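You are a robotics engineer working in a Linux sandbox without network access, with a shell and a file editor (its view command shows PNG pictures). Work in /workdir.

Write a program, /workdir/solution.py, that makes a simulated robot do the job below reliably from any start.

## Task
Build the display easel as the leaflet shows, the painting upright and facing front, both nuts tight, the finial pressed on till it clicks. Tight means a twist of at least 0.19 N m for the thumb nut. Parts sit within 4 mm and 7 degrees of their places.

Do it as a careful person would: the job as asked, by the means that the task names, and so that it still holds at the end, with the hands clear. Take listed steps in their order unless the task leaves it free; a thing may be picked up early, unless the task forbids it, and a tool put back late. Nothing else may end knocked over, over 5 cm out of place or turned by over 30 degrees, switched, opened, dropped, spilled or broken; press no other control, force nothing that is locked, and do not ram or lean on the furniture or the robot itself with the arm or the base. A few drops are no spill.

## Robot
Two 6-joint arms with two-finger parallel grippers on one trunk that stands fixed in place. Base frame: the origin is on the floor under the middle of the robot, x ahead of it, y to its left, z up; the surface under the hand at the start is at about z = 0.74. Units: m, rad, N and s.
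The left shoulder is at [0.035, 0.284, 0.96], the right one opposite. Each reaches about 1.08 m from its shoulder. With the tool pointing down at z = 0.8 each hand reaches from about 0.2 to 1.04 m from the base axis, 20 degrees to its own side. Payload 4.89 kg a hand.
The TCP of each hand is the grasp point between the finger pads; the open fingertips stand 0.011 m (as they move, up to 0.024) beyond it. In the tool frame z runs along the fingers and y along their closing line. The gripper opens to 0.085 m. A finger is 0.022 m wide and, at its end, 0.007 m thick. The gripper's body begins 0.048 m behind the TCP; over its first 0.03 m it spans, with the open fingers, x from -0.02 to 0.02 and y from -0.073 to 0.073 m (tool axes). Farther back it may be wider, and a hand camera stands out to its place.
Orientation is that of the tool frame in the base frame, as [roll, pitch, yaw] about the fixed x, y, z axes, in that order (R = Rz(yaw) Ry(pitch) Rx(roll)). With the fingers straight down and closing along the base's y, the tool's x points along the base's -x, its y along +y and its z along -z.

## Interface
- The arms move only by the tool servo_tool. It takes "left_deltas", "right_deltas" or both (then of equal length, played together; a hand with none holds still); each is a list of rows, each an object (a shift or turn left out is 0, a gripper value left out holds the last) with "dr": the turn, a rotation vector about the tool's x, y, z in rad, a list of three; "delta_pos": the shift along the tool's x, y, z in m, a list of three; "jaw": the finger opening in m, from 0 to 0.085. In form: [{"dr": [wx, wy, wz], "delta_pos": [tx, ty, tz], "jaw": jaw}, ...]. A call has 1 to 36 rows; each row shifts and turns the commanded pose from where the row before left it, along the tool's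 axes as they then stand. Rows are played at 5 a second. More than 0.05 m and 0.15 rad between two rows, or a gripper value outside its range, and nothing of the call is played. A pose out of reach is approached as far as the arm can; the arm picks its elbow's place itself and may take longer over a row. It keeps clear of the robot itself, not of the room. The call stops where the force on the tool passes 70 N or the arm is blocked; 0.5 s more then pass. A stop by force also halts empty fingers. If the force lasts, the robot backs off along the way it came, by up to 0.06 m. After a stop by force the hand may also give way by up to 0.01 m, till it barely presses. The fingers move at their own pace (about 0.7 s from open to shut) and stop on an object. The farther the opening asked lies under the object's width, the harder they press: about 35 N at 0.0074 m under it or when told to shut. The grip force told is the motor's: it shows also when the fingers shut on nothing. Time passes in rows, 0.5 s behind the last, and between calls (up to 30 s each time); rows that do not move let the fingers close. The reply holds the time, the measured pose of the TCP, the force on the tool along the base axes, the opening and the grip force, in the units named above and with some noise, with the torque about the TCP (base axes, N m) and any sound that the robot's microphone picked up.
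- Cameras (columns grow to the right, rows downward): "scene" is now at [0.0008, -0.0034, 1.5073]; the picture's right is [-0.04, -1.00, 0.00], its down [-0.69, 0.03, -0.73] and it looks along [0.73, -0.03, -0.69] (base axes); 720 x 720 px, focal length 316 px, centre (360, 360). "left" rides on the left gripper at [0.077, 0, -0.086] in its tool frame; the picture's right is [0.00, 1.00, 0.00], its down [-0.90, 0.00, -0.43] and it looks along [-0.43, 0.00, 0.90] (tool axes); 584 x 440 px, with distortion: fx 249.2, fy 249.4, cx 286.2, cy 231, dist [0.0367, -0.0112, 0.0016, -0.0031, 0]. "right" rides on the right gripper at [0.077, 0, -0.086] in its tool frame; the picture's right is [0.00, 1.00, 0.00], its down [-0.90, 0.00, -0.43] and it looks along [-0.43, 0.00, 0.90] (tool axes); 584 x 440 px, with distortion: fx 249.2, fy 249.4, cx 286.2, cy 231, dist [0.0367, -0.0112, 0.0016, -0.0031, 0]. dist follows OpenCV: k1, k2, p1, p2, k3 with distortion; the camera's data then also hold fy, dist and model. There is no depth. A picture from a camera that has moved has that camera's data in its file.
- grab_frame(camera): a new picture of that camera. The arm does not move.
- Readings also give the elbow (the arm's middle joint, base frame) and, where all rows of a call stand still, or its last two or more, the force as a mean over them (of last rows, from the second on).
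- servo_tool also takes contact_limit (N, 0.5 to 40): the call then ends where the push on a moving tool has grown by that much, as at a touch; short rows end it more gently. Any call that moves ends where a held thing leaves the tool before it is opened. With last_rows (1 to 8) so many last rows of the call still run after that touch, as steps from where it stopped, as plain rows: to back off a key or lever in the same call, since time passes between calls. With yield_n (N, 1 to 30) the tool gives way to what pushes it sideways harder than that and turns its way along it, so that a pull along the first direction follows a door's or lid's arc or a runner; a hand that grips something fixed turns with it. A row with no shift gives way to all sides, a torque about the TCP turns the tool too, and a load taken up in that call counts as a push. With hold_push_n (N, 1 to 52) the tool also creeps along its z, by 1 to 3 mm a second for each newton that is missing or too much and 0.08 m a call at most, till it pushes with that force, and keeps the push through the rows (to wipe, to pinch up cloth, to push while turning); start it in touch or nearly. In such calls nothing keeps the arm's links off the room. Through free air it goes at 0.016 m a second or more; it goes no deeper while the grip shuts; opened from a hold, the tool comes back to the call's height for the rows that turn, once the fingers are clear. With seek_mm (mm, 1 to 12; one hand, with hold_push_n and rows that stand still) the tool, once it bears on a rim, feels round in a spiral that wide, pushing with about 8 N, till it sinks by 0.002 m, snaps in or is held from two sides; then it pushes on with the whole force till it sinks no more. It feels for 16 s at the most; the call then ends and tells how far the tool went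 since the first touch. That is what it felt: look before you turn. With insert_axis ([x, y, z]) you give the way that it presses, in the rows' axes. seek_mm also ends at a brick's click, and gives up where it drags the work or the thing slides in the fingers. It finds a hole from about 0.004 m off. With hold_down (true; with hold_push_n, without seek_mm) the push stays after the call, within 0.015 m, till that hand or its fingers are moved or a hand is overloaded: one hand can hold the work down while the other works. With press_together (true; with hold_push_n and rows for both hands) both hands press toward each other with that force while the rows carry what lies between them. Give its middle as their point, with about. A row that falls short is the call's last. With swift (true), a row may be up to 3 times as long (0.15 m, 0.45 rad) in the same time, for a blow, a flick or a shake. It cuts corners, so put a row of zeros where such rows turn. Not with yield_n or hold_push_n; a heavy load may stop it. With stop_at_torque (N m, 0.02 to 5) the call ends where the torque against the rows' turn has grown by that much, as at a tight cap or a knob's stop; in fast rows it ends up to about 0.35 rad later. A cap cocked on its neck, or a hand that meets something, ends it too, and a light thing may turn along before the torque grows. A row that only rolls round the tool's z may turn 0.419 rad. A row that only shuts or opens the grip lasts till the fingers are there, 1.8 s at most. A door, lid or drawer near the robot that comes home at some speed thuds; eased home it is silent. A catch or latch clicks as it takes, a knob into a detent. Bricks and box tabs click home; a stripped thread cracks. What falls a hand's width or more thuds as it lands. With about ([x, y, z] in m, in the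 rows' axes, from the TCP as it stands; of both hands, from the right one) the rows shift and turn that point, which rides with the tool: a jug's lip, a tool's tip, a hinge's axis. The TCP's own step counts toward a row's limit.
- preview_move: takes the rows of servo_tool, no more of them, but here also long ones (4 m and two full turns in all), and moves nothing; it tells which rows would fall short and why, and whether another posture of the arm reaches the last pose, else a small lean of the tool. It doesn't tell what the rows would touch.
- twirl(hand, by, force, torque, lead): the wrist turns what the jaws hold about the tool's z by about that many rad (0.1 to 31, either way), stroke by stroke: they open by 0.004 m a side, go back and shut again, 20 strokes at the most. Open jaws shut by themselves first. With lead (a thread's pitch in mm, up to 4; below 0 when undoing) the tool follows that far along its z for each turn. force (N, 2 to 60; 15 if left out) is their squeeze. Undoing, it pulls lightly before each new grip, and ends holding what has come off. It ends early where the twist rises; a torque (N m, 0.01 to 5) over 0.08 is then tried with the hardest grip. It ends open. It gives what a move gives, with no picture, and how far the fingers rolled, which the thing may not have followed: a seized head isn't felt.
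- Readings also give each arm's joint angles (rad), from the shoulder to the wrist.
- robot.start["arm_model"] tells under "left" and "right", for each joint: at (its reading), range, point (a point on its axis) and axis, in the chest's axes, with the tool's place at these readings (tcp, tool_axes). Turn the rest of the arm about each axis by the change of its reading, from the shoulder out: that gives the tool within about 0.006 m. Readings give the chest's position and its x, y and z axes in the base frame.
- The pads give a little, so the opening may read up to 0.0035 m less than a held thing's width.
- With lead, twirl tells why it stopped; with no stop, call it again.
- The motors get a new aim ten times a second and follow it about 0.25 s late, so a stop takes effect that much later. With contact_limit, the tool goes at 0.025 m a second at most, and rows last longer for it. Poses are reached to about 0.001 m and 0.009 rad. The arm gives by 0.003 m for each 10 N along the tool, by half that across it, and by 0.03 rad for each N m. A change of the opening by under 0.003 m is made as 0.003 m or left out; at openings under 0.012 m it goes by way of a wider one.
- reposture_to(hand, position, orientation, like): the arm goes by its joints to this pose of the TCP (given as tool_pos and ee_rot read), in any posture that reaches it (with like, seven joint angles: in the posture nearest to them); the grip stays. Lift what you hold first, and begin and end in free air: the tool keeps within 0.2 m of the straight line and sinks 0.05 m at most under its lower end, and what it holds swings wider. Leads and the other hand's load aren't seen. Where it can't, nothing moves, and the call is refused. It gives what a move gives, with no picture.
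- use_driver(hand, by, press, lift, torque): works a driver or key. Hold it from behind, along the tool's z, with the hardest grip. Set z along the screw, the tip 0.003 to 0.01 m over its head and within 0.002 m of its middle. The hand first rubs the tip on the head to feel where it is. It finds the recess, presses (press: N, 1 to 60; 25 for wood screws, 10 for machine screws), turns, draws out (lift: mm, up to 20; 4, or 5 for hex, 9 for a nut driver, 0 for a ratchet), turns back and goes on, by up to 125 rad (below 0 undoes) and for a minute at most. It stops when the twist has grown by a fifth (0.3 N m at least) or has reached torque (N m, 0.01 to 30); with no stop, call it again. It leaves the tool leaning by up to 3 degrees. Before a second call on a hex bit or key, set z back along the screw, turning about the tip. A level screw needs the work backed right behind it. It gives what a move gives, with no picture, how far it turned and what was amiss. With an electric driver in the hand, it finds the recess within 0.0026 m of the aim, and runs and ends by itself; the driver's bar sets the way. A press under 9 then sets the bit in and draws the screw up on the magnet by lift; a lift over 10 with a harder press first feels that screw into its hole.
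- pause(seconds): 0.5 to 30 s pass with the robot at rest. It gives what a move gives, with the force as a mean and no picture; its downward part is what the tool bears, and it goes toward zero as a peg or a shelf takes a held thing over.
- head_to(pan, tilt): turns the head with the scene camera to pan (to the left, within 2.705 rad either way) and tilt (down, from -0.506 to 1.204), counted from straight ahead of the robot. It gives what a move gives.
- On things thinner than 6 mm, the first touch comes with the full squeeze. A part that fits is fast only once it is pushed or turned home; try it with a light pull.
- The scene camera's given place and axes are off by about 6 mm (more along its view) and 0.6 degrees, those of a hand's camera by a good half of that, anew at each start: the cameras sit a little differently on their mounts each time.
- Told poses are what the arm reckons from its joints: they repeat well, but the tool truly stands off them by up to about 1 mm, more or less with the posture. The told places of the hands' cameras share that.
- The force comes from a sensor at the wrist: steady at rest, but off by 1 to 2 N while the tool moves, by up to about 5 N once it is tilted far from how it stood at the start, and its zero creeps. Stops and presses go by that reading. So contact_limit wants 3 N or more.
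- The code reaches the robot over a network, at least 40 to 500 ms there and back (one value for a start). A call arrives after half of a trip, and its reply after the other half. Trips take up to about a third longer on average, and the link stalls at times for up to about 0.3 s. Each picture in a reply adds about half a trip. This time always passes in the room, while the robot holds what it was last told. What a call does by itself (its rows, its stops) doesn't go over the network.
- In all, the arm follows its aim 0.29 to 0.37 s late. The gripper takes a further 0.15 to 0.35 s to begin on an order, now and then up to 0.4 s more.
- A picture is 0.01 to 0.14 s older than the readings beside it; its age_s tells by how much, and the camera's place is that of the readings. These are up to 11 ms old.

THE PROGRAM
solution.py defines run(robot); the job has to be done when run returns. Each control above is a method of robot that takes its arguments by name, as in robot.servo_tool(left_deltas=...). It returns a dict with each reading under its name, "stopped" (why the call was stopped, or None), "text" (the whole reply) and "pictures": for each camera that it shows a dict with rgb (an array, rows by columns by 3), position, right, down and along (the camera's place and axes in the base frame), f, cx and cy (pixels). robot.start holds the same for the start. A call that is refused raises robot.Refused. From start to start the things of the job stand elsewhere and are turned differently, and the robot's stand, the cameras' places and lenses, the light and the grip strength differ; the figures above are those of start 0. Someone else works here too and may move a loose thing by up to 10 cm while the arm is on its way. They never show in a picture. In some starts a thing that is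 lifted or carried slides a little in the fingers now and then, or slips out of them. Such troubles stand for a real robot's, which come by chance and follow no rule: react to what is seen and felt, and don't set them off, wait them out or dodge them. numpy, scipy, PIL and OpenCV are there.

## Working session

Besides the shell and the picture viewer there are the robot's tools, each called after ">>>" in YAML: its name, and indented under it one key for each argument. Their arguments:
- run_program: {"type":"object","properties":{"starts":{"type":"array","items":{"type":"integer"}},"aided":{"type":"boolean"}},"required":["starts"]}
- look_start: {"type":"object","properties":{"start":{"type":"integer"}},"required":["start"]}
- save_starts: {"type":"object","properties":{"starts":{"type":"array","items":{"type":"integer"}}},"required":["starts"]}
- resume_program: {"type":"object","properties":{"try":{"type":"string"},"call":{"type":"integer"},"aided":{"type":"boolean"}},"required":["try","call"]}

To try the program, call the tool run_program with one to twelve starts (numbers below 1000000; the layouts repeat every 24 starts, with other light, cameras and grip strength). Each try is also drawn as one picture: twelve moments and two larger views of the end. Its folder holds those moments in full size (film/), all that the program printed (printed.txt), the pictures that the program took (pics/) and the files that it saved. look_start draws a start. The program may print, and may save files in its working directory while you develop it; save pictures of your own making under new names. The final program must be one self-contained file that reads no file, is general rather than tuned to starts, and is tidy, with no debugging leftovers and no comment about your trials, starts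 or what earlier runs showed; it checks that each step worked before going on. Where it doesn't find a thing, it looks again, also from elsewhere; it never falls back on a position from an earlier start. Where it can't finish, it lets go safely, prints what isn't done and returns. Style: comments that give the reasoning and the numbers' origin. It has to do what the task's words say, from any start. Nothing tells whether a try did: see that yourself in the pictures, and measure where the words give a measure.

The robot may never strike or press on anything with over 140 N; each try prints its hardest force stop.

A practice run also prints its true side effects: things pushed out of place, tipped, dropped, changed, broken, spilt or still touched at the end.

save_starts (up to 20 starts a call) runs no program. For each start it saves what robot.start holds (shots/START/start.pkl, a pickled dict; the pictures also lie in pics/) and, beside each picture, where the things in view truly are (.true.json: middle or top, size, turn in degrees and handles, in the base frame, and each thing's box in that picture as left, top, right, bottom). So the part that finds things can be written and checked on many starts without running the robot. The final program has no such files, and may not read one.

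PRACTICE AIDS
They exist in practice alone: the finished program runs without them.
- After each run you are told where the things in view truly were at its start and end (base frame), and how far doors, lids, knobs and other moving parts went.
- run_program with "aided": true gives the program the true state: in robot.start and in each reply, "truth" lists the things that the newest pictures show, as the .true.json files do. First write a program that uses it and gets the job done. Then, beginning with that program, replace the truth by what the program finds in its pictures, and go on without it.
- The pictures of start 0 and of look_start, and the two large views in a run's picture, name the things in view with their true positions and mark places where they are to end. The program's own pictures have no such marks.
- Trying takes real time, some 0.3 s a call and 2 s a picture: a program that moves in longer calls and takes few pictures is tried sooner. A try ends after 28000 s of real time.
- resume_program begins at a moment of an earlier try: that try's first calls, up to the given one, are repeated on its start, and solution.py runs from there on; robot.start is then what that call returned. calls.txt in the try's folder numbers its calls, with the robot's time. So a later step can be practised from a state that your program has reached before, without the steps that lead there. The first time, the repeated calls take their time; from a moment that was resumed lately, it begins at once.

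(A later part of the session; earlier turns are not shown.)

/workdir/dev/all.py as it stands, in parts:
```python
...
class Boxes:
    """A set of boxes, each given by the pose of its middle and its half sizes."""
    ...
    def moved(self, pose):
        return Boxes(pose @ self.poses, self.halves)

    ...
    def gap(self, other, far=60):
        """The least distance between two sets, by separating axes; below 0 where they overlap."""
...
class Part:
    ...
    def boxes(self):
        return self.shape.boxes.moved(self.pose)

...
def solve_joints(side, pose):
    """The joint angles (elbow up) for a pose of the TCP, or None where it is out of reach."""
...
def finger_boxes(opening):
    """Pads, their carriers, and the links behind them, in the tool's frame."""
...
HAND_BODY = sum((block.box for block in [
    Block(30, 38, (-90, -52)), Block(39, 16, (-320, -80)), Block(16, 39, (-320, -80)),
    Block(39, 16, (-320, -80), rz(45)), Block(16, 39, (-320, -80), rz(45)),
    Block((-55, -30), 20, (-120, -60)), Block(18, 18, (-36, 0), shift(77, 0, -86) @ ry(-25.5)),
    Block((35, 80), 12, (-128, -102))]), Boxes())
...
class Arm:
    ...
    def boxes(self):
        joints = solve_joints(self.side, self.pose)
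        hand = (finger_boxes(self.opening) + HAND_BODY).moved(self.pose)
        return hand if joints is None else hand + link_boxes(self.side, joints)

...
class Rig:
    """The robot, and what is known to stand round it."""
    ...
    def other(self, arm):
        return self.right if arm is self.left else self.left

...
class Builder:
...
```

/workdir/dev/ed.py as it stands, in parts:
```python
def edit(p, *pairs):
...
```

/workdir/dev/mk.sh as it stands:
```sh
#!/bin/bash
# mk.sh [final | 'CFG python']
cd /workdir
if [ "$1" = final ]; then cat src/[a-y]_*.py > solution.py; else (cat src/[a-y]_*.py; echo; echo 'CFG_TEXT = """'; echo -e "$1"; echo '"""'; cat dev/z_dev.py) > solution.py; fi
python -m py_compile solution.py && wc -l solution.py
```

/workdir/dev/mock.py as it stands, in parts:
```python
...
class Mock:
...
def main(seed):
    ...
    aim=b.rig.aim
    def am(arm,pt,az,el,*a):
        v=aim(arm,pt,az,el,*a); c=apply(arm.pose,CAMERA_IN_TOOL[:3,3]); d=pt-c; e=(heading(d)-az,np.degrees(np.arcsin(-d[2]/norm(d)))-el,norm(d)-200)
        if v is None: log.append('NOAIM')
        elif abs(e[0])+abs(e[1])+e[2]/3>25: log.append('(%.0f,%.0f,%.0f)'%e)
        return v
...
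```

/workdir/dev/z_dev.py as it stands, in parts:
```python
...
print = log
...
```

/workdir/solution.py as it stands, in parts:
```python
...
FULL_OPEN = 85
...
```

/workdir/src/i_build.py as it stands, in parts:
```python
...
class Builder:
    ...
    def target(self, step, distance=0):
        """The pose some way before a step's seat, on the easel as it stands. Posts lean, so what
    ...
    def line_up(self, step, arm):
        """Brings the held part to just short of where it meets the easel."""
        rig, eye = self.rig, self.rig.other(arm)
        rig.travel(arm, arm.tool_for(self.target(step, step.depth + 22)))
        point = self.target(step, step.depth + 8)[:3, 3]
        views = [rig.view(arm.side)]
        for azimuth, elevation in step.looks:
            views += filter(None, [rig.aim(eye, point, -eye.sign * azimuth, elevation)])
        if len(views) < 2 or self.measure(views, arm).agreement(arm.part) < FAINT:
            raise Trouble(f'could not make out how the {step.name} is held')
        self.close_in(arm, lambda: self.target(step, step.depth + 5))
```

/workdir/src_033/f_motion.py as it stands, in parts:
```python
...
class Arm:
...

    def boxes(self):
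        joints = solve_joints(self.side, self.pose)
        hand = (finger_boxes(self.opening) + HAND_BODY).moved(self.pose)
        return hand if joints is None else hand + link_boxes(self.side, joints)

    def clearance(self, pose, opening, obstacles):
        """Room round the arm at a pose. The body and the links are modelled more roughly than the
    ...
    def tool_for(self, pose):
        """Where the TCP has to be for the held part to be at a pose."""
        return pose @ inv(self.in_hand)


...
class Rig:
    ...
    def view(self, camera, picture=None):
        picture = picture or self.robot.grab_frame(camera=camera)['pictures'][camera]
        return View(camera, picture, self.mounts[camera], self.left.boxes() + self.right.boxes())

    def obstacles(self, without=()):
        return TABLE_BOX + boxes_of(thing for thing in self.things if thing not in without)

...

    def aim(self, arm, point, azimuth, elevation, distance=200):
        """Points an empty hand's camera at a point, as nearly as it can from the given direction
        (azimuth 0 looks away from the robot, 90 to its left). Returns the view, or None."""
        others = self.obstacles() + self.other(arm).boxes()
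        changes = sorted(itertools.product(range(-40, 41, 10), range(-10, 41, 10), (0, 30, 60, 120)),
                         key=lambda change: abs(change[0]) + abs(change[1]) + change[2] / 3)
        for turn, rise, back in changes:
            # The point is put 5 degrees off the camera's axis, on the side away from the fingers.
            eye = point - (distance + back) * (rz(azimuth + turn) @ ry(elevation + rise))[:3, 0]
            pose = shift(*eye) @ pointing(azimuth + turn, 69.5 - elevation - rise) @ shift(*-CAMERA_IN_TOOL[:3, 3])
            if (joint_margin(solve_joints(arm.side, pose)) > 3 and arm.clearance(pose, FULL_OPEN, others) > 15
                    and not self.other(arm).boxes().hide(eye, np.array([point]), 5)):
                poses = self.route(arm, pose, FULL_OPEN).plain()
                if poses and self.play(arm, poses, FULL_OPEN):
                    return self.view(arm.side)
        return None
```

View /workdir/dev/a.png

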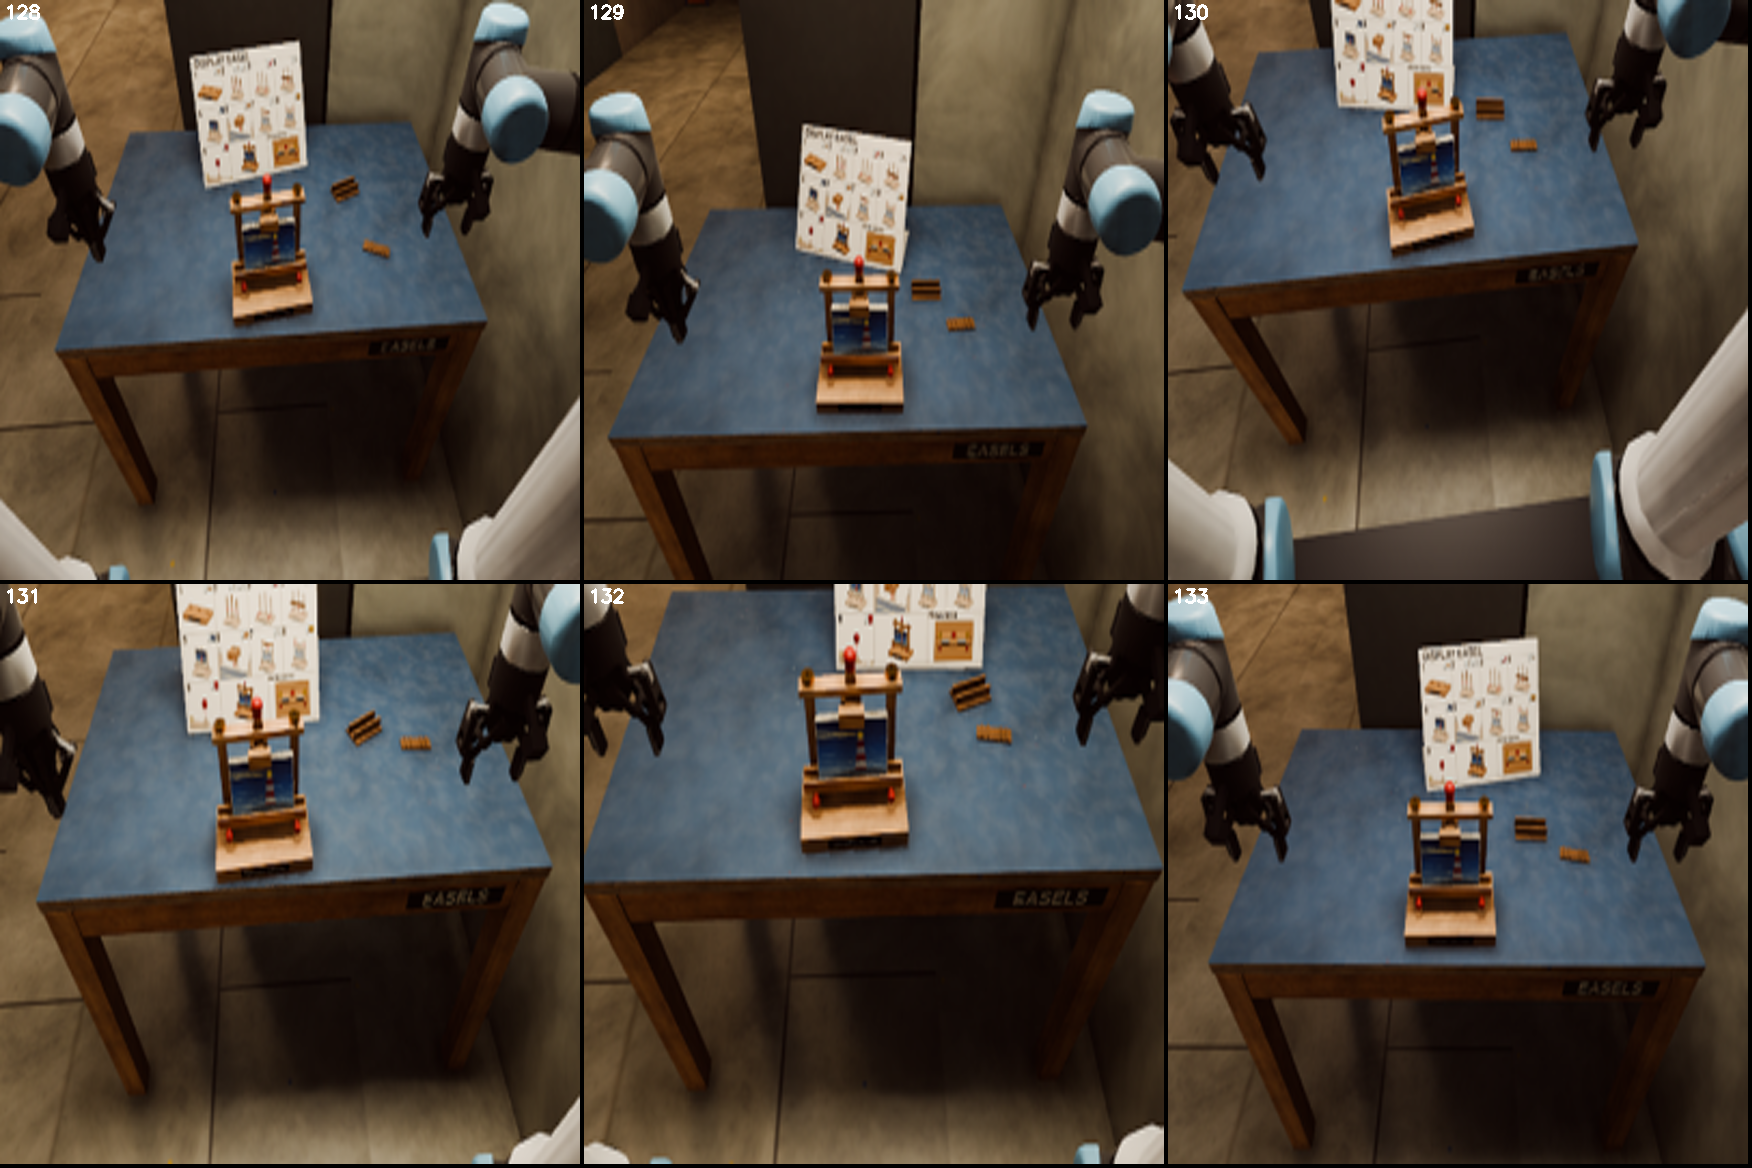

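```bash
cd /workdir/dev; export OMP_NUM_THREADS=1 OPENBLAS_NUM_THREADS=1; cat > mp.py <<'E'
from mock import *
import dv
_r=Builder.release
NM=['pad','pad','car','car','lk1','lk1','lk2','lk2','lk3','lk3','palm','b1','b2','b3','b4','plug','cam','stalk','upper','fore','w1','w2']
def release(s,step,arm):
    eye=s.rig.other(arm); o=arm.opening; arm.opening=arm.grasp.hold.opening
    A,B=eye.boxes(),arm.boxes(); g=A.gap(B+arm.part.boxes); arm.opening=o
    if g<10:
        L=sorted((round(Boxes(A.poses[i],A.halves[i]).gap(Boxes(B.poses[j],B.halves[j]))),NM[i],NM[j]) for i in range(22) for j in range(22))
        print('   ',step.name,arm.side,'gap',round(g),L[:4])
    return _r(s,step,arm)
Builder.release=release
for seed in map(int,sys.argv[1:]): main(seed)
E
timeout 280 python mp.py 0 | cut -c1-300
```

```text
    left peg right gap -11 [(-11, 'pad', 'lk2'), (-5, 'car', 'lk2'), (13, 'lk1', 'lk2'), (14, 'pad', 'palm')]
    ledge right gap -4 [(-4, 'pad', 'w2'), (-3, 'car', 'w2'), (7, 'pad', 'b3'), (10, 'car', 'b1')]
0 [720. -20.] bas*:l0,13,35 upr:l0,4,-12 mas:l0,-1,-6 upr:l0,19,-12 peg:r0,0,30 peg:r0,0,30 led:r1,82,0 pai:r1,-263,0,l8 cla:r0,5,10 rai:r1,-269,0 nut:l3,0,0 nut:l0,11,0 fin:l0,-7,20 sim 667 cpu 21
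```

```bash
cd /workdir/dev; export OMP_NUM_THREADS=1 OPENBLAS_NUM_THREADS=1; python - <<'E'
from ed import edit
edit('/workdir/src/f_motion.py',
('''    def boxes(self):
        joints = solve_joints(self.side, self.pose)
        hand = (finger_boxes(self.opening) + HAND_BODY).moved(self.pose)
''','''    def boxes(self, pose=None):
        pose = self.pose if pose is None else pose
        joints = solve_joints(self.side, pose)
        hand = (finger_boxes(self.opening) + HAND_BODY).moved(pose)
'''),
("elevation, distance=200):","elevation, distance=200, avoid=Boxes()):"),
("        others = self.obstacles() + self.other(arm).boxes()\n","        others = self.obstacles() + self.other(arm).boxes() + avoid\n"))
edit('/workdir/src/i_build.py',
('''        views = [rig.view(arm.side)]
        for azimuth, elevation in step.looks:
            views += filter(None, [rig.aim(eye, point, -eye.sign * azimuth, elevation)])
''','''        views, seated = [rig.view(arm.side)], arm.boxes(arm.tool_for(self.target(step)))
        for azimuth, elevation in step.looks:
            views += filter(None, [rig.aim(eye, point, -eye.sign * azimuth, elevation, avoid=seated)])
'''))
edit('/workdir/dev/mock.py',("def am(arm,pt,az,el,*a):\n        v=aim(arm,pt,az,el,*a)","def am(arm,pt,az,el,*a,**k):\n        v=aim(arm,pt,az,el,*a,**k)"),("/3>25:","/3>5 and not a:"))
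E
(timeout 280 python mp.py 0 2 6 > o1.txt 2>&1 & sleep 3; timeout 280 python mp.py 1 3 15 > o2.txt 2>&1; wait); cut -c1-500 o1.txt o2.txt
```

```text
0 [720. -20.] bas*:l0,13,35 upr:l0,4,-12 (-0,-10,30) mas:l0,-1,-6 (-0,-10,30) upr:l0,19,-12 (0,-10,30) peg:r0,0,30 (-0,-0,60) peg:r0,0,30 (-0,-0,60) led:r1,82,0 (0,0,120) (-0,0,60) pai:r1,-263,0,l8 (0,0,30) cla:r0,5,10 (0,-0,30) rai:r1,-269,0 (0,0,30) (-0,-10,60) nut:l3,0,0 (-0,-10,-0) (-0,-10,-0) nut:l0,11,0 (-10,-10,0) fin:l0,-7,20 (-0,-10,60) (0,-10,0) sim 663 cpu 23
2 [690. -10.] rai*:r1,88,0 bas*:r0,-25,35 upr:l0,11,12 upr:l0,1,-6 (-0,-10,30) mas:l0,-1,-12 (-0,-10,30) upr:r0,0,-12 (10,-0,120) (-10,-10,60) peg:r0,-19,30 (0,0,60) peg:r0,-19,30 (-0,0,60) led:r1,-121,0 (0,-0,120) (-10,-0,30) pai:r0,-64,0,l8 (0,-0,30) cla:r0,31,10 (0,0,30) rai:r1,90,0 (0,0,30) (-0,-10,60) nut:l0,5,0 (0,-10,0) (-0,-10,-0) nut:l0,-9,0 (-10,-10,-0) fin:l0,13,0 (-0,-10,0) (-10,0,0) sim 720 cpu 26
6 [690. -10.] bas*:r0,-21,35 upr:l0,2,-6 (-0,-10,30) mas:l0,4,-12 (-0,-10,30) upr:l0,3,-6 (-0,-10,30) peg:r0,-36,30 (0,-0,60) peg:r0,-36,30 (-0,-0,60) led:r0,-100,0 (0,0,30) pai:r1,-257,0,l8 (-0,-0,30) cla:r0,86,10 (-0,0,30) rai:r1,-269,0 (0,0,30) (-0,-10,60) nut:l0,-8,0 (0,-10,0) (-0,-10,-0) nut:l0,-8,0 (-10,-10,-0) fin:l2,20,10 (-0,-10,0) sim 680 cpu 20
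1 [710.  20.] bas*:l0,-30,35 upr:l0,1,6 cla:l2,-9,40 upr:l0,0,-12 (-0,-10,30) mas:l0,-11,-12 (0,-10,30) upr:l0,5,0 upr:l0,0,-12 (0,-10,30) peg:r0,-32,30 (0,-0,60) peg:r0,-32,30 (0,-0,60) led:r1,-269,0 (-0,-0,120) (-10,0,30) pai:r0,-111,0,l15 (-0,0,30) cla:r2,90,40 rai:r1,-264,0 (-0,-0,30) (0,-10,60) nut:l0,-2,0 (-0,-10,-0) (0,-10,-0) nut:l0,30,0 (-10,-10,0) fin:l3,-10,0 (-0,-10,-0) sim 708 cpu 25
3 [700.   0.] bas*:r0,60,35 upr:l0,-3,0 upr:l0,-7,6 mas:l0,5,0 upr:l0,0,-12 (-0,-10,30) mas:l0,-30,-12 (-0,-10,30) upr:l0,-30,-12 (0,-10,30) peg:r0,10,30 (-0,-0,60) peg:r0,10,30 (-0,-0,60) led:r1,-266,0 (0,-0,120) (-10,-0,30) pai:r1,-263,0,l8 (0,-0,30) cla:r0,-210,10 (0,0,30) rai:r1,-261,0 (0,0,30) (-0,-10,60) nut:l0,2,0 (-0,-10,-0) (-0,-10,0) nut:l3,48,0 (-10,-10,0) fin:l0,-50,0 (-0,-10,-0) (-10,-0,-0) sim 719 cpu 25
15 [710.  20.] rai*:r1,87,0 bas*:r0,86,35 bas*:l0,-66,35 upr:l0,-6,-12 (0,-10,30) mas:l0,0,-12 (-0,-10,30) upr:l0,-1,-12 (0,-10,30) peg:r0,25,30 (0,-0,60) peg:r0,25,30 (-0,0,60) led:r1,41,0 (0,-0,120) (-10,-0,30) pai:r1,89,0,l15 (0,-0,30) cla:r0,-232,10 (0,-0,30) rai:r1,90,0 (-0,0,30) (0,-10,60) nut:l0,2,0 (-0,-10,-0) (0,-10,0) nut:l1,-22,0 (-10,-10,0) fin:l0,-3,0 (-0,-10,-0) (-10,-0,0) sim 715 cpu 25
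```

```bash
cd /workdir/dev; export OMP_NUM_THREADS=1 OPENBLAS_NUM_THREADS=1; cat > t9.py <<'E'
from mock import *
_a=Rig.aim
Rig.aim=lambda s,*a,**k:_a(s,*a)
for seed in map(int,sys.argv[1:]): main(seed)
E
(timeout 280 python t9.py 0 > o1.txt 2>&1 & sleep 3; timeout 280 python t9.py 6 > o2.txt 2>&1; wait); cut -c1-500 o1.txt o2.txt
```

```text
0 [720. -20.] bas*:l0,13,35 upr:l0,4,-12 (-0,-10,30) mas:l0,-1,-6 (-0,-10,30) upr:l0,19,-12 (0,-10,30) peg:r0,0,30 (-0,-0,60) peg:r0,0,30 (-20,-0,-0) led:r1,82,0 (0,-10,30) (-10,0,0) pai:r1,-263,0,l8 (0,-0,30) cla:r0,5,10 (0,-10,-0) rai:r1,-269,0 (0,-10,-0) (-0,-10,30) nut:l3,0,0 (-0,-10,-0) (-0,-10,-0) nut:l0,11,0 (-0,-10,0) fin:l0,-7,20 (-0,-10,30) (-0,-10,0) sim 667 cpu 20
6 [690. -10.] bas*:r0,-21,35 upr:l0,2,-6 (-0,-10,30) mas:l0,4,-12 (-0,-10,30) upr:l0,3,-6 (-0,-10,30) peg:r0,-36,30 (0,-0,60) peg:r0,-36,30 (-20,-0,-0) led:r0,-100,0 (0,0,30) pai:r1,-257,0,l8 (0,0,30) cla:r0,86,10 (-0,-10,-0) rai:r1,-269,0 (-0,-10,0) (0,-10,30) nut:l0,-8,0 (0,-10,0) (-0,-10,-0) nut:l0,-8,0 (-0,-10,0) fin:l2,20,10 (-0,-10,0) sim 683 cpu 19
```

```bash
cd /workdir/dev; export OMP_NUM_THREADS=1 OPENBLAS_NUM_THREADS=1; python - <<'E'
from ed import edit
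edit('/workdir/src/f_motion.py',
(" + self.other(arm).boxes() + avoid\n"," + self.other(arm).boxes()\n"),
('''        (azimuth 0 looks away from the robot, 90 to its left). Returns the view, or None."""''',
'''        (azimuth 0 looks away from the robot, 90 to its left), and out of some room that the other
        arm is going to need. Returns the view, or None."""'''),
('''                    and not self.other(arm).boxes().hide''','''                    and arm.clearance(pose, FULL_OPEN, avoid) > 6
                    and not self.other(arm).boxes().hide'''))
E
(timeout 280 python mp.py 0 2 > o1.txt 2>&1 & sleep 3; timeout 280 python mp.py 6 15 > o2.txt 2>&1; wait); cut -c1-500 o1.txt o2.txt; cd ..; dev/mk.sh final; awk 'length>120{print FILENAME": "FNR}' solution.py
```

```text
    left peg right gap 6 [(6, 'pad', 'lk2'), (10, 'car', 'lk2'), (30, 'pad', 'b2'), (30, 'pad', 'b3')]
0 [720. -20.] bas*:l0,13,35 upr:l0,4,-12 (-0,-10,30) mas:l0,-1,-6 (-0,-10,30) upr:l0,19,-12 (0,-10,30) peg:r0,0,30 (-0,-0,60) peg:r0,0,30 (-10,0,30) led:r1,82,0 (0,0,120) (-0,0,60) pai:r1,-263,0,l8 (0,-0,30) cla:r0,5,10 (0,-10,-0) rai:r1,-269,0 (0,0,30) (-0,-10,30) nut:l3,0,0 (-0,-10,-0) (-0,-10,-0) nut:l0,11,0 (-0,-10,0) fin:l0,-7,20 (-0,-10,60) (0,-10,0) sim 664 cpu 21
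    left peg right gap 6 [(6, 'pad', 'lk2'), (10, 'car', 'lk2'), (30, 'pad', 'b2'), (30, 'pad', 'b3')]
2 [690. -10.] rai*:r1,88,0 bas*:r0,-25,35 upr:l0,11,12 upr:l0,1,-6 (-0,-10,30) mas:l0,-1,-12 (-0,-10,30) upr:r0,0,-12 (10,-0,120) (-10,-10,60) peg:r0,-19,30 (0,0,60) peg:r0,-19,30 (-10,0,30) led:r1,-121,0 (0,0,120) (-10,0,30) pai:r0,-64,0,l8 (-0,0,30) cla:r0,31,10 (-0,-10,-0) rai:r1,90,0 (0,0,30) (-0,-10,30) nut:l0,5,0 (0,-10,0) (-0,-10,-0) nut:l0,-9,0 (0,-10,-0) fin:l0,13,0 (0,-10,0) (-10,0,-0) sim 722 cpu 25
    left peg right gap 6 [(6, 'pad', 'lk2'), (10, 'car', 'lk2'), (30, 'pad', 'b2'), (30, 'pad', 'b3')]
6 [690. -10.] bas*:r0,-21,35 upr:l0,2,-6 (-0,-10,30) mas:l0,4,-12 (-0,-10,30) upr:l0,3,-6 (-0,-10,30) peg:r0,-36,30 (0,-0,60) peg:r0,-36,30 (-10,-0,30) led:r0,-100,0 (0,0,30) pai:r1,-257,0,l8 (0,0,30) cla:r0,86,10 (-0,-10,-0) rai:r1,-269,0 (0,0,30) (0,-10,30) nut:l0,-8,0 (0,-10,0) (-0,-10,-0) nut:l0,-8,0 (-0,-10,0) fin:l2,20,10 (-0,-10,0) sim 682 cpu 19
    left peg right gap 6 [(6, 'pad', 'lk2'), (10, 'car', 'lk2'), (30, 'pad', 'b2'), (30, 'pad', 'b3')]
15 [710.  20.] rai*:r1,87,0 bas*:r0,86,35 bas*:l0,-66,35 upr:l0,-6,-12 (0,-10,30) mas:l0,0,-12 (-0,-10,30) upr:l0,-1,-12 (0,-10,30) peg:r0,25,30 (0,-0,60) peg:r0,25,30 (-10,-0,30) led:r1,41,0 (-0,0,120) (-10,-0,30) pai:r1,89,0,l15 (0,0,30) cla:r0,-232,10 (-0,-10,0) rai:r1,90,0 (-0,-0,30) (-0,-10,30) nut:l0,2,0 (-0,-10,-0) (0,-10,0) nut:l1,-22,0 (-0,-10,0) fin:l0,-3,0 (-0,-10,-0) (-10,-0,0) sim 724 cpu 24
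2070 solution.py
```

>>> run_program:
  starts: [135,136,137,138,139,140,141,142,143,144]

```text
start 135: the program ran to its end; ended at 1746 s after 787 calls; force stops 0; side effects: none; picture: runs/040_start135/film.png
truly, at the start (base frame, m): easel base middle [0.898, 0.029, 0.756], turned 86.0 degrees; easel upright middle [0.799, 0.196, 0.747], turned -91.0 degrees; easel upright middle [0.832, 0.248, 0.747], turned -96.0 degrees; easel mast middle [0.741, 0.308, 0.747], turned -90.0 degrees; ledge peg middle [0.893, -0.344, 0.751], turned -65.0 degrees; ledge peg middle [0.914, -0.387, 0.751], turned -65.0 degrees; easel ledge middle [0.719, -0.347, 0.751], turned 41.0 degrees; lighthouse painting middle [1.011, -0.232, 0.797], turned -91.0 degrees; canvas clamp middle [0.9, -0.173, 0.752], turned 38.0 degrees; easel top rail middle [0.677, -0.031, 0.746], turned 87.0 degrees; thumb nut middle [0.721, 0.365, 0.747], turned 53.0 degrees; thumb nut middle [0.776, 0.373, 0.747], turned -118.0 degrees; mast finial middle [0.953, 0.395, 0.754], turned -123.0 degrees
truly, at the end (base frame, m): easel base middle [0.712, 0.021, 0.756], turned -90.0 degrees; easel upright middle [0.737, -0.064, 0.858], turned -91.0 degrees; easel upright middle [0.737, 0.106, 0.858], turned -90.0 degrees; easel mast middle [0.736, 0.02, 0.867], turned -90.0 degrees; ledge peg middle [0.71, -0.064, 0.798], turned -92.0 degrees; ledge peg middle [0.71, 0.106, 0.798], turned -91.0 degrees; easel ledge middle [0.723, 0.02, 0.815], turned -90.0 degrees; lighthouse painting middle [0.714, 0.022, 0.865], turned -90.0 degrees; canvas clamp middle [0.725, 0.02, 0.92], turned -90.0 degrees; easel top rail middle [0.736, 0.02, 0.951], turned 90.0 degrees; thumb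 nut middle [0.736, -0.064, 0.964], turned 120.0 degrees; thumb nut middle [0.737, 0.106, 0.964], turned -51.0 degrees; mast finial middle [0.735, 0.02, 0.99], turned 149.0 degrees; peg rest middle [0.899, -0.367, 0.745], turned -65.0 degrees
Trouble: the rail is not where it should be
Trouble: the rail is not where it should be
The left nut is tight at 0.37 N m
The right nut is tight at 0.34 N m
The finial has clicked, and the easel is built

start 136: the program ran to its end; ended at 1335 s after 584 calls; force stops 0; side effects: none; picture: runs/040_start136/film.png
truly, at the start (base frame, m): easel base middle [0.881, 0.024, 0.756], turned 175.0 degrees; easel upright middle [0.734, 0.188, 0.747], turned -87.0 degrees; easel upright middle [0.847, 0.241, 0.747], turned -96.0 degrees; easel mast middle [0.757, 0.31, 0.747], turned -79.0 degrees; ledge peg middle [0.772, -0.267, 0.751], turned -97.0 degrees; ledge peg middle [0.766, -0.315, 0.751], turned -97.0 degrees; easel ledge middle [1.014, -0.448, 0.751], turned 173.0 degrees; lighthouse painting middle [0.985, -0.303, 0.797], turned -75.0 degrees; canvas clamp middle [0.644, -0.095, 0.752], turned -3.0 degrees; easel top rail middle [0.841, -0.144, 0.746], turned 16.0 degrees; thumb nut middle [0.651, 0.39, 0.747], turned -94.0 degrees; thumb nut middle [0.818, 0.392, 0.747], turned 101.0 degrees; mast finial middle [0.93, 0.367, 0.754], turned -67.0 degrees; peg rest middle [0.765, -0.291, 0.745], turned -97.0 degrees
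truly, at the end (base frame, m): easel base middle [0.711, 0.021, 0.756], turned -90.0 degrees; easel upright middle [0.736, 0.106, 0.858], turned -91.0 degrees; easel upright middle [0.736, -0.064, 0.858], turned -91.0 degrees; easel mast middle [0.735, 0.021, 0.867], turned -90.0 degrees; ledge peg middle [0.711, 0.106, 0.798], turned -91.0 degrees; ledge peg middle [0.71, -0.064, 0.798], turned -91.0 degrees; easel ledge middle [0.722, 0.021, 0.815], turned -90.0 degrees; lighthouse painting middle [0.713, 0.019, 0.865], turned -90.0 degrees; canvas clamp middle [0.725, 0.021, 0.92], turned -90.0 degrees; easel top rail middle [0.735, 0.02, 0.951], turned 90.0 degrees; thumb nut middle [0.736, 0.106, 0.964], turned -23.0 degrees; thumb nut middle [0.736, -0.064, 0.964], turned 154.0 degrees; mast finial middle [0.734, 0.021, 0.99], turned -152.0 degrees; peg rest middle [0.765, -0.289, 0.745], turned -97.0 degrees
The left nut is tight at 0.36 N m
The right nut is tight at 0.36 N m
The finial has clicked, and the easel is built

start 137: the program ran to its end; ended at 1346 s after 456 calls; force stops 0; side effects: none; picture: runs/040_start137/film.png
truly, at the start (base frame, m): easel base middle [0.778, -0.026, 0.756], turned 94.0 degrees; easel upright middle [0.767, 0.128, 0.747], turned -89.0 degrees; easel upright middle [0.776, 0.184, 0.747], turned -82.0 degrees; easel mast middle [0.751, 0.279, 0.747], turned -99.0 degrees; ledge peg middle [0.964, -0.358, 0.751], turned -93.0 degrees; ledge peg middle [0.961, -0.406, 0.751], turned -93.0 degrees; easel ledge middle [0.719, -0.47, 0.751], turned -98.0 degrees; lighthouse painting middle [0.985, -0.241, 0.797], turned -79.0 degrees; canvas clamp middle [0.724, -0.223, 0.752], turned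 -166.0 degrees; easel top rail middle [0.806, -0.347, 0.746], turned -90.0 degrees; thumb nut middle [0.754, 0.342, 0.747], turned -13.0 degrees; thumb nut middle [0.978, 0.244, 0.747], turned -88.0 degrees; mast finial middle [0.943, 0.29, 0.754], turned -59.0 degrees
truly, at the end (base frame, m): easel base middle [0.711, 0.022, 0.756], turned -92.0 degrees; easel upright middle [0.739, 0.106, 0.858], turned -92.0 degrees; easel upright middle [0.776, 0.184, 0.747], turned -82.0 degrees; easel mast middle [0.727, -0.15, 0.75], turned 0.0 degrees; ledge peg middle [0.964, -0.358, 0.751], turned -93.0 degrees; ledge peg middle [0.961, -0.406, 0.751], turned -93.0 degrees; easel ledge middle [0.719, -0.47, 0.751], turned -98.0 degrees; lighthouse painting middle [0.985, -0.241, 0.797], turned -79.0 degrees; canvas clamp middle [0.724, -0.223, 0.752], turned -166.0 degrees; easel top rail middle [0.806, -0.347, 0.746], turned -90.0 degrees; thumb nut middle [0.754, 0.342, 0.747], turned -13.0 degrees; thumb nut middle [0.665, 0.226, 0.747], turned -177.0 degrees; mast finial middle [0.943, 0.29, 0.754], turned -59.0 degrees
Trouble: the upright is not where it should be
Trouble: the mast is not where it should be
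Trouble: the mast is not where it should be
Trouble: the mast is not where it should be
Trouble: the mast would not go in
Trouble: the mast is not where it should be
Trouble: the mast would not go in
Giving up: too many attempts have failed
Not done: mast, right upright, right peg, left peg, ledge, painting, clamp, rail, left nut, right nut, finial

start 138: the program ran to its end; ended at 1467 s after 651 calls; force stops 0; side effects: none; picture: runs/040_start138/film.png
truly, at the start (base frame, m): easel base middle [0.843, -0.003, 0.756], turned 92.0 degrees; easel upright middle [0.911, 0.164, 0.747], turned -93.0 degrees; easel upright middle [0.774, 0.228, 0.747], turned -102.0 degrees; easel mast middle [0.854, 0.298, 0.747], turned -91.0 degrees; ledge peg middle [0.88, -0.235, 0.751], turned -68.0 degrees; ledge peg middle [0.898, -0.279, 0.751], turned -68.0 degrees; easel ledge middle [0.687, -0.338, 0.751], turned 109.0 degrees; lighthouse painting middle [1.004, -0.28, 0.797], turned -65.0 degrees; canvas clamp middle [0.971, 0.0, 0.752], turned 87.0 degrees; easel top rail middle [0.804, -0.334, 0.746], turned -88.0 degrees; thumb nut middle [0.676, 0.298, 0.747], turned -87.0 degrees; thumb nut middle [0.764, 0.376, 0.747], turned 164.0 degrees; mast finial middle [0.949, 0.241, 0.754], turned 102.0 degrees; peg rest middle [0.885, -0.259, 0.745], turned -68.0 degrees
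truly, at the end (base frame, m): easel base middle [0.711, 0.02, 0.756], turned -91.0 degrees; easel upright middle [0.734, -0.065, 0.858], turned -91.0 degrees; easel upright middle [0.736, 0.105, 0.858], turned -91.0 degrees; easel mast middle [0.734, 0.02, 0.867], turned -91.0 degrees; ledge peg middle [0.709, -0.064, 0.798], turned -92.0 degrees; ledge peg middle [0.71, 0.105, 0.798], turned -91.0 degrees; easel ledge middle [0.722, 0.02, 0.815], turned -91.0 degrees; lighthouse painting middle [0.713, 0.019, 0.865], turned -91.0 degrees; canvas clamp middle [0.723, 0.02, 0.92], turned -91.0 degrees; easel top rail middle [0.734, 0.019, 0.951], turned -90.0 degrees; thumb nut middle [0.734, -0.065, 0.964], turned -43.0 degrees; thumb nut middle [0.735, 0.105, 0.964], turned -143.0 degrees; mast finial middle [0.732, 0.019, 0.99], turned 16.0 degrees; peg rest middle [0.885, -0.259, 0.745], turned -68.0 degrees
The left nut is tight at 0.38 N m
Trouble: the nut is not where it should be
The right nut is tight at 0.32 N m
The finial has clicked, and the easel is built

start 139: the program ran to its end; ended at 1372 s after 613 calls; force stops 0; side effects: none; picture: runs/040_start139/film.png
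truly, at the start (base frame, m): easel base middle [0.869, -0.078, 0.756], turned -83.0 degrees; easel upright middle [0.813, 0.087, 0.747], turned -94.0 degrees; easel upright middle [0.793, 0.142, 0.747], turned -88.0 degrees; easel mast middle [0.836, 0.189, 0.747], turned -93.0 degrees; ledge peg middle [0.889, -0.446, 0.751], turned -96.0 degrees; ledge peg middle [0.884, -0.493, 0.751], turned -96.0 degrees; easel ledge middle [0.685, -0.407, 0.751], turned -113.0 degrees; lighthouse painting middle [0.942, -0.318, 0.797], turned -74.0 degrees; canvas clamp middle [0.687, -0.031, 0.752], turned 76.0 degrees; easel top rail middle [0.8, -0.393, 0.746], turned -89.0 degrees; thumb nut middle [0.725, 0.299, 0.747], turned -117.0 degrees; thumb nut middle [0.842, 0.253, 0.747], turned -107.0 degrees; mast finial middle [0.844, 0.306, 0.754], turned -74.0 degrees; peg rest middle [0.882, -0.47, 0.745], turned -96.0 degrees; canvas holder middle [0.942, -0.318, 0.752], turned -74.0 degrees
truly, at the end (base frame, m): easel base middle [0.691, -0.008, 0.756], turned -89.0 degrees; easel upright middle [0.715, 0.077, 0.858], turned -89.0 degrees; easel upright middle [0.718, -0.093, 0.858], turned -90.0 degrees; easel mast middle [0.715, -0.008, 0.867], turned -89.0 degrees; ledge peg middle [0.693, -0.093, 0.798], turned -91.0 degrees; ledge peg middle [0.689, 0.076, 0.798], turned -90.0 degrees; easel ledge middle [0.702, -0.008, 0.815], turned -89.0 degrees; lighthouse painting middle [0.694, -0.008, 0.865], turned -89.0 degrees; canvas clamp middle [0.705, -0.008, 0.92], turned -89.0 degrees; easel top rail middle [0.715, -0.009, 0.951], turned -89.0 degrees; thumb nut middle [0.715, 0.077, 0.964], turned -50.0 degrees; thumb nut middle [0.717, -0.093, 0.964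], turned -61.0 degrees; mast finial middle [0.714, -0.008, 0.99], turned -163.0 degrees; peg rest middle [0.882, -0.468, 0.745], turned -96.0 degrees
Trouble: the upright is not where it should be
The left nut is tight at 0.31 N m
The right nut is tight at 0.40 N m
The finial has clicked, and the easel is built

start 140: the program ran to its end; ended at 902 s after 428 calls; force stops 0; side effects: none; picture: runs/040_start140/film.png
truly, at the start (base frame, m): easel base middle [0.81, 0.058, 0.756], turned -3.0 degrees; easel upright middle [0.806, 0.186, 0.747], turned -79.0 degrees; easel upright middle [0.871, 0.257, 0.747], turned -94.0 degrees; easel mast middle [0.95, 0.314, 0.747], turned -87.0 degrees; ledge peg middle [0.938, -0.329, 0.751], turned -55.0 degrees; ledge peg middle [0.965, -0.368, 0.751], turned -55.0 degrees; easel ledge middle [0.774, -0.173, 0.751], turned -98.0 degrees; lighthouse painting middle [1.092, -0.26, 0.797], turned -92.0 degrees; canvas clamp middle [1.0, -0.203, 0.752], turned -5.0 degrees; easel top rail middle [0.856, -0.27, 0.746], turned -89.0 degrees; thumb nut middle [0.709, 0.419, 0.747], turned -143.0 degrees; thumb nut middle [1.049, 0.371, 0.747], turned 176.0 degrees; mast finial middle [0.895, 0.401, 0.754], turned -95.0 degrees
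truly, at the end (base frame, m): easel base middle [0.741, 0.009, 0.756], turned -89.0 degrees; easel upright middle [0.762, 0.094, 0.858], turned -89.0 degrees; easel upright middle [0.767, -0.075, 0.858], turned -89.0 degrees; easel mast middle [0.764, 0.01, 0.868], turned -89.0 degrees; ledge peg middle [0.742, -0.075, 0.798], turned -91.0 degrees; easel ledge middle [0.751, 0.009, 0.815], turned -89.0 degrees; lighthouse painting middle [0.742, 0.009, 0.864], turned -89.0 degrees; canvas clamp middle [0.752, 0.01, 0.919], turned -89.0 degrees; easel top rail middle [0.858, -0.257, 0.755], turned -79.0 degrees; thumb nut middle [0.709, 0.419, 0.747], turned -143.0 degrees; thumb nut middle [0.715, 0.351, 0.747], turned 86.0 degrees; mast finial middle [0.895, 0.401, 0.754], turned -95.0 degrees
Trouble: the mast is not where it should be
Trouble: the rail is not where it should be
Trouble: no way to move the rail
Trouble: no way to move the rail
Trouble: no way to move the rail
Trouble: no way to move the rail
Trouble: no way to move the rail
Giving up: too many attempts have failed
Not done: rail, left nut, right nut, finial

start 141: the program ran to its end; ended at 1480 s after 704 calls; force stops 0; side effects: none; picture: runs/040_start141/film.png
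truly, at the start (base frame, m): easel base middle [0.888, 0.076, 0.756], turned 180.0 degrees; easel upright middle [0.852, 0.195, 0.747], turned -91.0 degrees; easel upright middle [0.853, 0.245, 0.747], turned -92.0 degrees; easel mast middle [0.937, 0.311, 0.747], turned -78.0 degrees; ledge peg middle [0.871, -0.332, 0.751], turned -60.0 degrees; ledge peg middle [0.895, -0.374, 0.751], turned -60.0 degrees; easel ledge middle [0.724, -0.213, 0.751], turned -76.0 degrees; lighthouse painting middle [1.06, -0.285, 0.797], turned -84.0 degrees; canvas clamp middle [0.705, 0.028, 0.752], turned 133.0 degrees; easel top rail middle [0.879, -0.175, 0.746], turned -122.0 degrees; thumb nut middle [0.702, 0.368, 0.747], turned -23.0 degrees; thumb nut middle [0.882, 0.41, 0.747], turned 165.0 degrees; mast finial middle [0.942, 0.403, 0.754], turned -15.0 degrees
truly, at the end (base frame, m): easel base middle [0.742, 0.04, 0.756], turned -92.0 degrees; easel upright middle [0.763, -0.046, 0.858], turned -93.0 degrees; easel upright middle [0.77, 0.124, 0.858], turned -93.0 degrees; easel mast middle [0.766, 0.039, 0.867], turned -92.0 degrees; ledge peg middle [0.738, -0.045, 0.798], turned -94.0 degrees; ledge peg middle [0.745, 0.125, 0.798], turned -92.0 degrees; easel ledge middle [0.753, 0.04, 0.815], turned -92.0 degrees; lighthouse painting middle [0.744, 0.039, 0.865], turned -92.0 degrees; canvas clamp middle [0.755, 0.039, 0.92], turned -92.0 degrees; easel top rail middle [0.766, 0.038, 0.951], turned -92.0 degrees; thumb nut middle [0.763, -0.046, 0.964], turned 31.0 degrees; thumb nut middle [0.77, 0.124, 0.964], turned -138.0 degrees; mast finial middle [0.765, 0.039, 0.99], turned -105.0 degrees; peg rest middle [0.879, -0.355, 0.745], turned -60.0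 degrees
Trouble: the clamp is not where it should be
The left nut is tight at 0.39 N m
The right nut is tight at 0.32 N m
The finial has clicked, and the easel is built

start 142: the program ran to its end; ended at 1367 s after 588 calls; force stops 0; side effects: none; picture: runs/040_start142/film.png
truly, at the start (base frame, m): easel base middle [0.918, -0.082, 0.756], turned -1.0 degrees; easel upright middle [0.759, 0.09, 0.747], turned -90.0 degrees; easel upright middle [0.75, 0.047, 0.747], turned -88.0 degrees; easel mast middle [0.888, 0.193, 0.747], turned -83.0 degrees; ledge peg middle [0.885, -0.312, 0.751], turned -62.0 degrees; ledge peg middle [0.907, -0.354, 0.751], turned -62.0 degrees; easel ledge middle [0.686, -0.27, 0.751], turned 101.0 degrees; lighthouse painting middle [1.01, -0.403, 0.797], turned -70.0 degrees; canvas clamp middle [0.956, -0.232, 0.752], turned -71.0 degrees; easel top rail middle [0.801, -0.409, 0.746], turned -95.0 degrees; thumb nut middle [0.731, 0.306, 0.747], turned -132.0 degrees; thumb nut middle [0.803, 0.275, 0.747], turned -76.0 degrees; mast finial middle [0.861, 0.326, 0.754], turned -40.0 degrees; peg rest middle [0.892, -0.336, 0.745], turned -62.0 degrees
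truly, at the end (base frame, m): easel base middle [0.711, 0.02, 0.756], turned -89.0 degrees; easel upright middle [0.735, 0.106, 0.858], turned -89.0 degrees; easel upright middle [0.737, -0.064, 0.858], turned -90.0 degrees; easel mast middle [0.736, 0.021, 0.867], turned -89.0 degrees; ledge peg middle [0.712, -0.064, 0.798], turned -91.0 degrees; ledge peg middle [0.709, 0.105, 0.798], turned -89.0 degrees; easel ledge middle [0.722, 0.021, 0.815], turned -89.0 degrees; lighthouse painting middle [0.714, 0.021, 0.865], turned -89.0 degrees; canvas clamp middle [0.725, 0.02, 0.92], turned -89.0 degrees; easel top rail middle [0.735, 0.02, 0.951], turned -89.0 degrees; thumb nut middle [0.734, 0.106, 0.964], turned -69.0 degrees; thumb nut middle [0.737, -0.064, 0.964], turned -23.0 degrees; mast finial middle [0.735, 0.021, 0.99], turned -128.0 degrees; peg rest middle [0.892, -0.336, 0.745], turned -62.0 degrees
The left nut is tight at 0.41 N m
The right nut is tight at 0.38 N m
The finial has clicked, and the easel is built

start 143: the program ran to its end; ended at 1386 s after 635 calls; force stops 0; side effects: none; picture: runs/040_start143/film.png
truly, at the start (base frame, m): easel base middle [0.899, -0.059, 0.756], turned -180.0 degrees; easel upright middle [0.856, 0.107, 0.747], turned -67.0 degrees; easel upright middle [0.803, 0.215, 0.747], turned -101.0 degrees; easel mast middle [0.756, 0.304, 0.747], turned -94.0 degrees; ledge peg middle [0.932, -0.343, 0.751], turned -82.0 degrees; ledge peg middle [0.939, -0.391, 0.751], turned -82.0 degrees; easel ledge middle [0.679, -0.172, 0.751], turned 101.0 degrees; lighthouse painting middle [1.083, -0.245, 0.797], turned -120.0 degrees; canvas clamp middle [0.939, -0.23, 0.752], turned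 -110.0 degrees; easel top rail middle [0.776, -0.348, 0.746], turned 87.0 degrees; thumb nut middle [0.636, 0.366, 0.747], turned 75.0 degrees; thumb nut middle [0.755, 0.355, 0.747], turned -104.0 degrees; mast finial middle [0.97, 0.317, 0.754], turned -108.0 degrees
truly, at the end (base frame, m): easel base middle [0.71, 0.02, 0.756], turned -90.0 degrees; easel upright middle [0.733, -0.065, 0.858], turned -91.0 degrees; easel upright middle [0.735, 0.105, 0.858], turned -91.0 degrees; easel mast middle [0.733, 0.02, 0.867], turned -90.0 degrees; ledge peg middle [0.707, -0.064, 0.798], turned -92.0 degrees; ledge peg middle [0.708, 0.105, 0.798], turned -90.0 degrees; easel ledge middle [0.72, 0.02, 0.815], turned -90.0 degrees; lighthouse painting middle [0.711, 0.019, 0.865], turned -90.0 degrees; canvas clamp middle [0.722, 0.02, 0.92], turned -90.0 degrees; easel top rail middle [0.732, 0.019, 0.951], turned 90.0 degrees; thumb nut middle [0.734, 0.105, 0.964], turned 128.0 degrees; thumb nut middle [0.732, -0.065, 0.964], turned -55.0 degrees; mast finial middle [0.731, 0.02, 0.99], turned 159.0 degrees
The left nut is tight at 0.41 N m
The right nut is tight at 0.37 N m
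The finial has clicked, and the easel is built

start 144: the program ran to its end; ended at 1384 s after 631 calls; force stops 0; side effects: none; picture: runs/040_start144/film.png
truly, at the start (base frame, m): easel base middle [0.78, -0.03, 0.756], turned 13.0 degrees; easel upright middle [0.732, 0.135, 0.747], turned -86.0 degrees; easel upright middle [0.766, 0.222, 0.747], turned -71.0 degrees; easel mast middle [0.874, 0.306, 0.747], turned -91.0 degrees; ledge peg middle [0.97, -0.345, 0.751], turned -90.0 degrees; ledge peg middle [0.97, -0.393, 0.751], turned -90.0 degrees; easel ledge middle [0.713, -0.272, 0.751], turned -98.0 degrees; lighthouse painting middle [0.971, -0.204, 0.797], turned -83.0 degrees; canvas clamp middle [0.871, -0.219, 0.752], turned -85.0 degrees; easel top rail middle [0.794, -0.305, 0.746], turned -89.0 degrees; thumb nut middle [0.735, 0.353, 0.747], turned -45.0 degrees; thumb nut middle [0.831, 0.351, 0.747], turned -79.0 degrees; mast finial middle [1.026, 0.382, 0.754], turned -127.0 degrees
truly, at the end (base frame, m): easel base middle [0.712, 0.019, 0.756], turned -89.0 degrees; easel upright middle [0.734, 0.104, 0.858], turned -89.0 degrees; easel upright middle [0.739, -0.066, 0.858], turned -89.0 degrees; easel mast middle [0.736, 0.019, 0.867], turned -89.0 degrees; ledge peg middle [0.713, -0.066, 0.798], turned -90.0 degrees; ledge peg middle [0.709, 0.103, 0.798], turned -89.0 degrees; easel ledge middle [0.723, 0.019, 0.815], turned -89.0 degrees; lighthouse painting middle [0.714, 0.021, 0.865], turned -88.0 degrees; canvas clamp middle [0.725, 0.019, 0.92], turned -89.0 degrees; easel top rail middle [0.735, 0.018, 0.951], turned -89.0 degrees; thumb nut middle [0.733, 0.104, 0.964], turned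 19.0 degrees; thumb nut middle [0.738, -0.066, 0.964], turned -25.0 degrees; mast finial middle [0.734, 0.019, 0.99], turned 146.0 degrees
Trouble: the mast is not where it should be
The left nut is tight at 0.36 N m
The right nut is tight at 0.30 N m
The finial has clicked, and the easel is built
```

```bash
cd /workdir; cp -r src src_040 2>/dev/null; ls; wc -l src/*; cat runs/040_start137/printed.txt; echo ------; cat runs/040_start140/printed.txt
```

```text
__pycache__
dev
pics
runs
shots
solution.py
src
src_024
src_030
src_032
src_033
src_040
start0
   266 src/a_geometry.py
    71 src/b_parts.py
    96 src/c_arm.py
   193 src/d_vision.py
   210 src/e_find.py
   251 src/f_motion.py
   154 src/g_grasp.py
   332 src/h_table.py
   220 src/i_build.py
   226 src/j_insert.py
    51 src/k_run.py
  2070 total
Trouble: the upright is not where it should be
Trouble: the mast is not where it should be
Trouble: the mast is not where it should be
Trouble: the mast is not where it should be
Trouble: the mast would not go in
Trouble: the mast is not where it should be
Trouble: the mast would not go in
Giving up: too many attempts have failed
Not done: mast, right upright, right peg, left peg, ledge, painting, clamp, rail, left nut, right nut, finial
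------
Trouble: the mast is not where it should be
Trouble: the rail is not where it should be
Trouble: no way to move the rail
Trouble: no way to move the rail
Trouble: no way to move the rail
Trouble: no way to move the rail
Trouble: no way to move the rail
Giving up: too many attempts have failed
Not done: rail, left nut, right nut, finial
```

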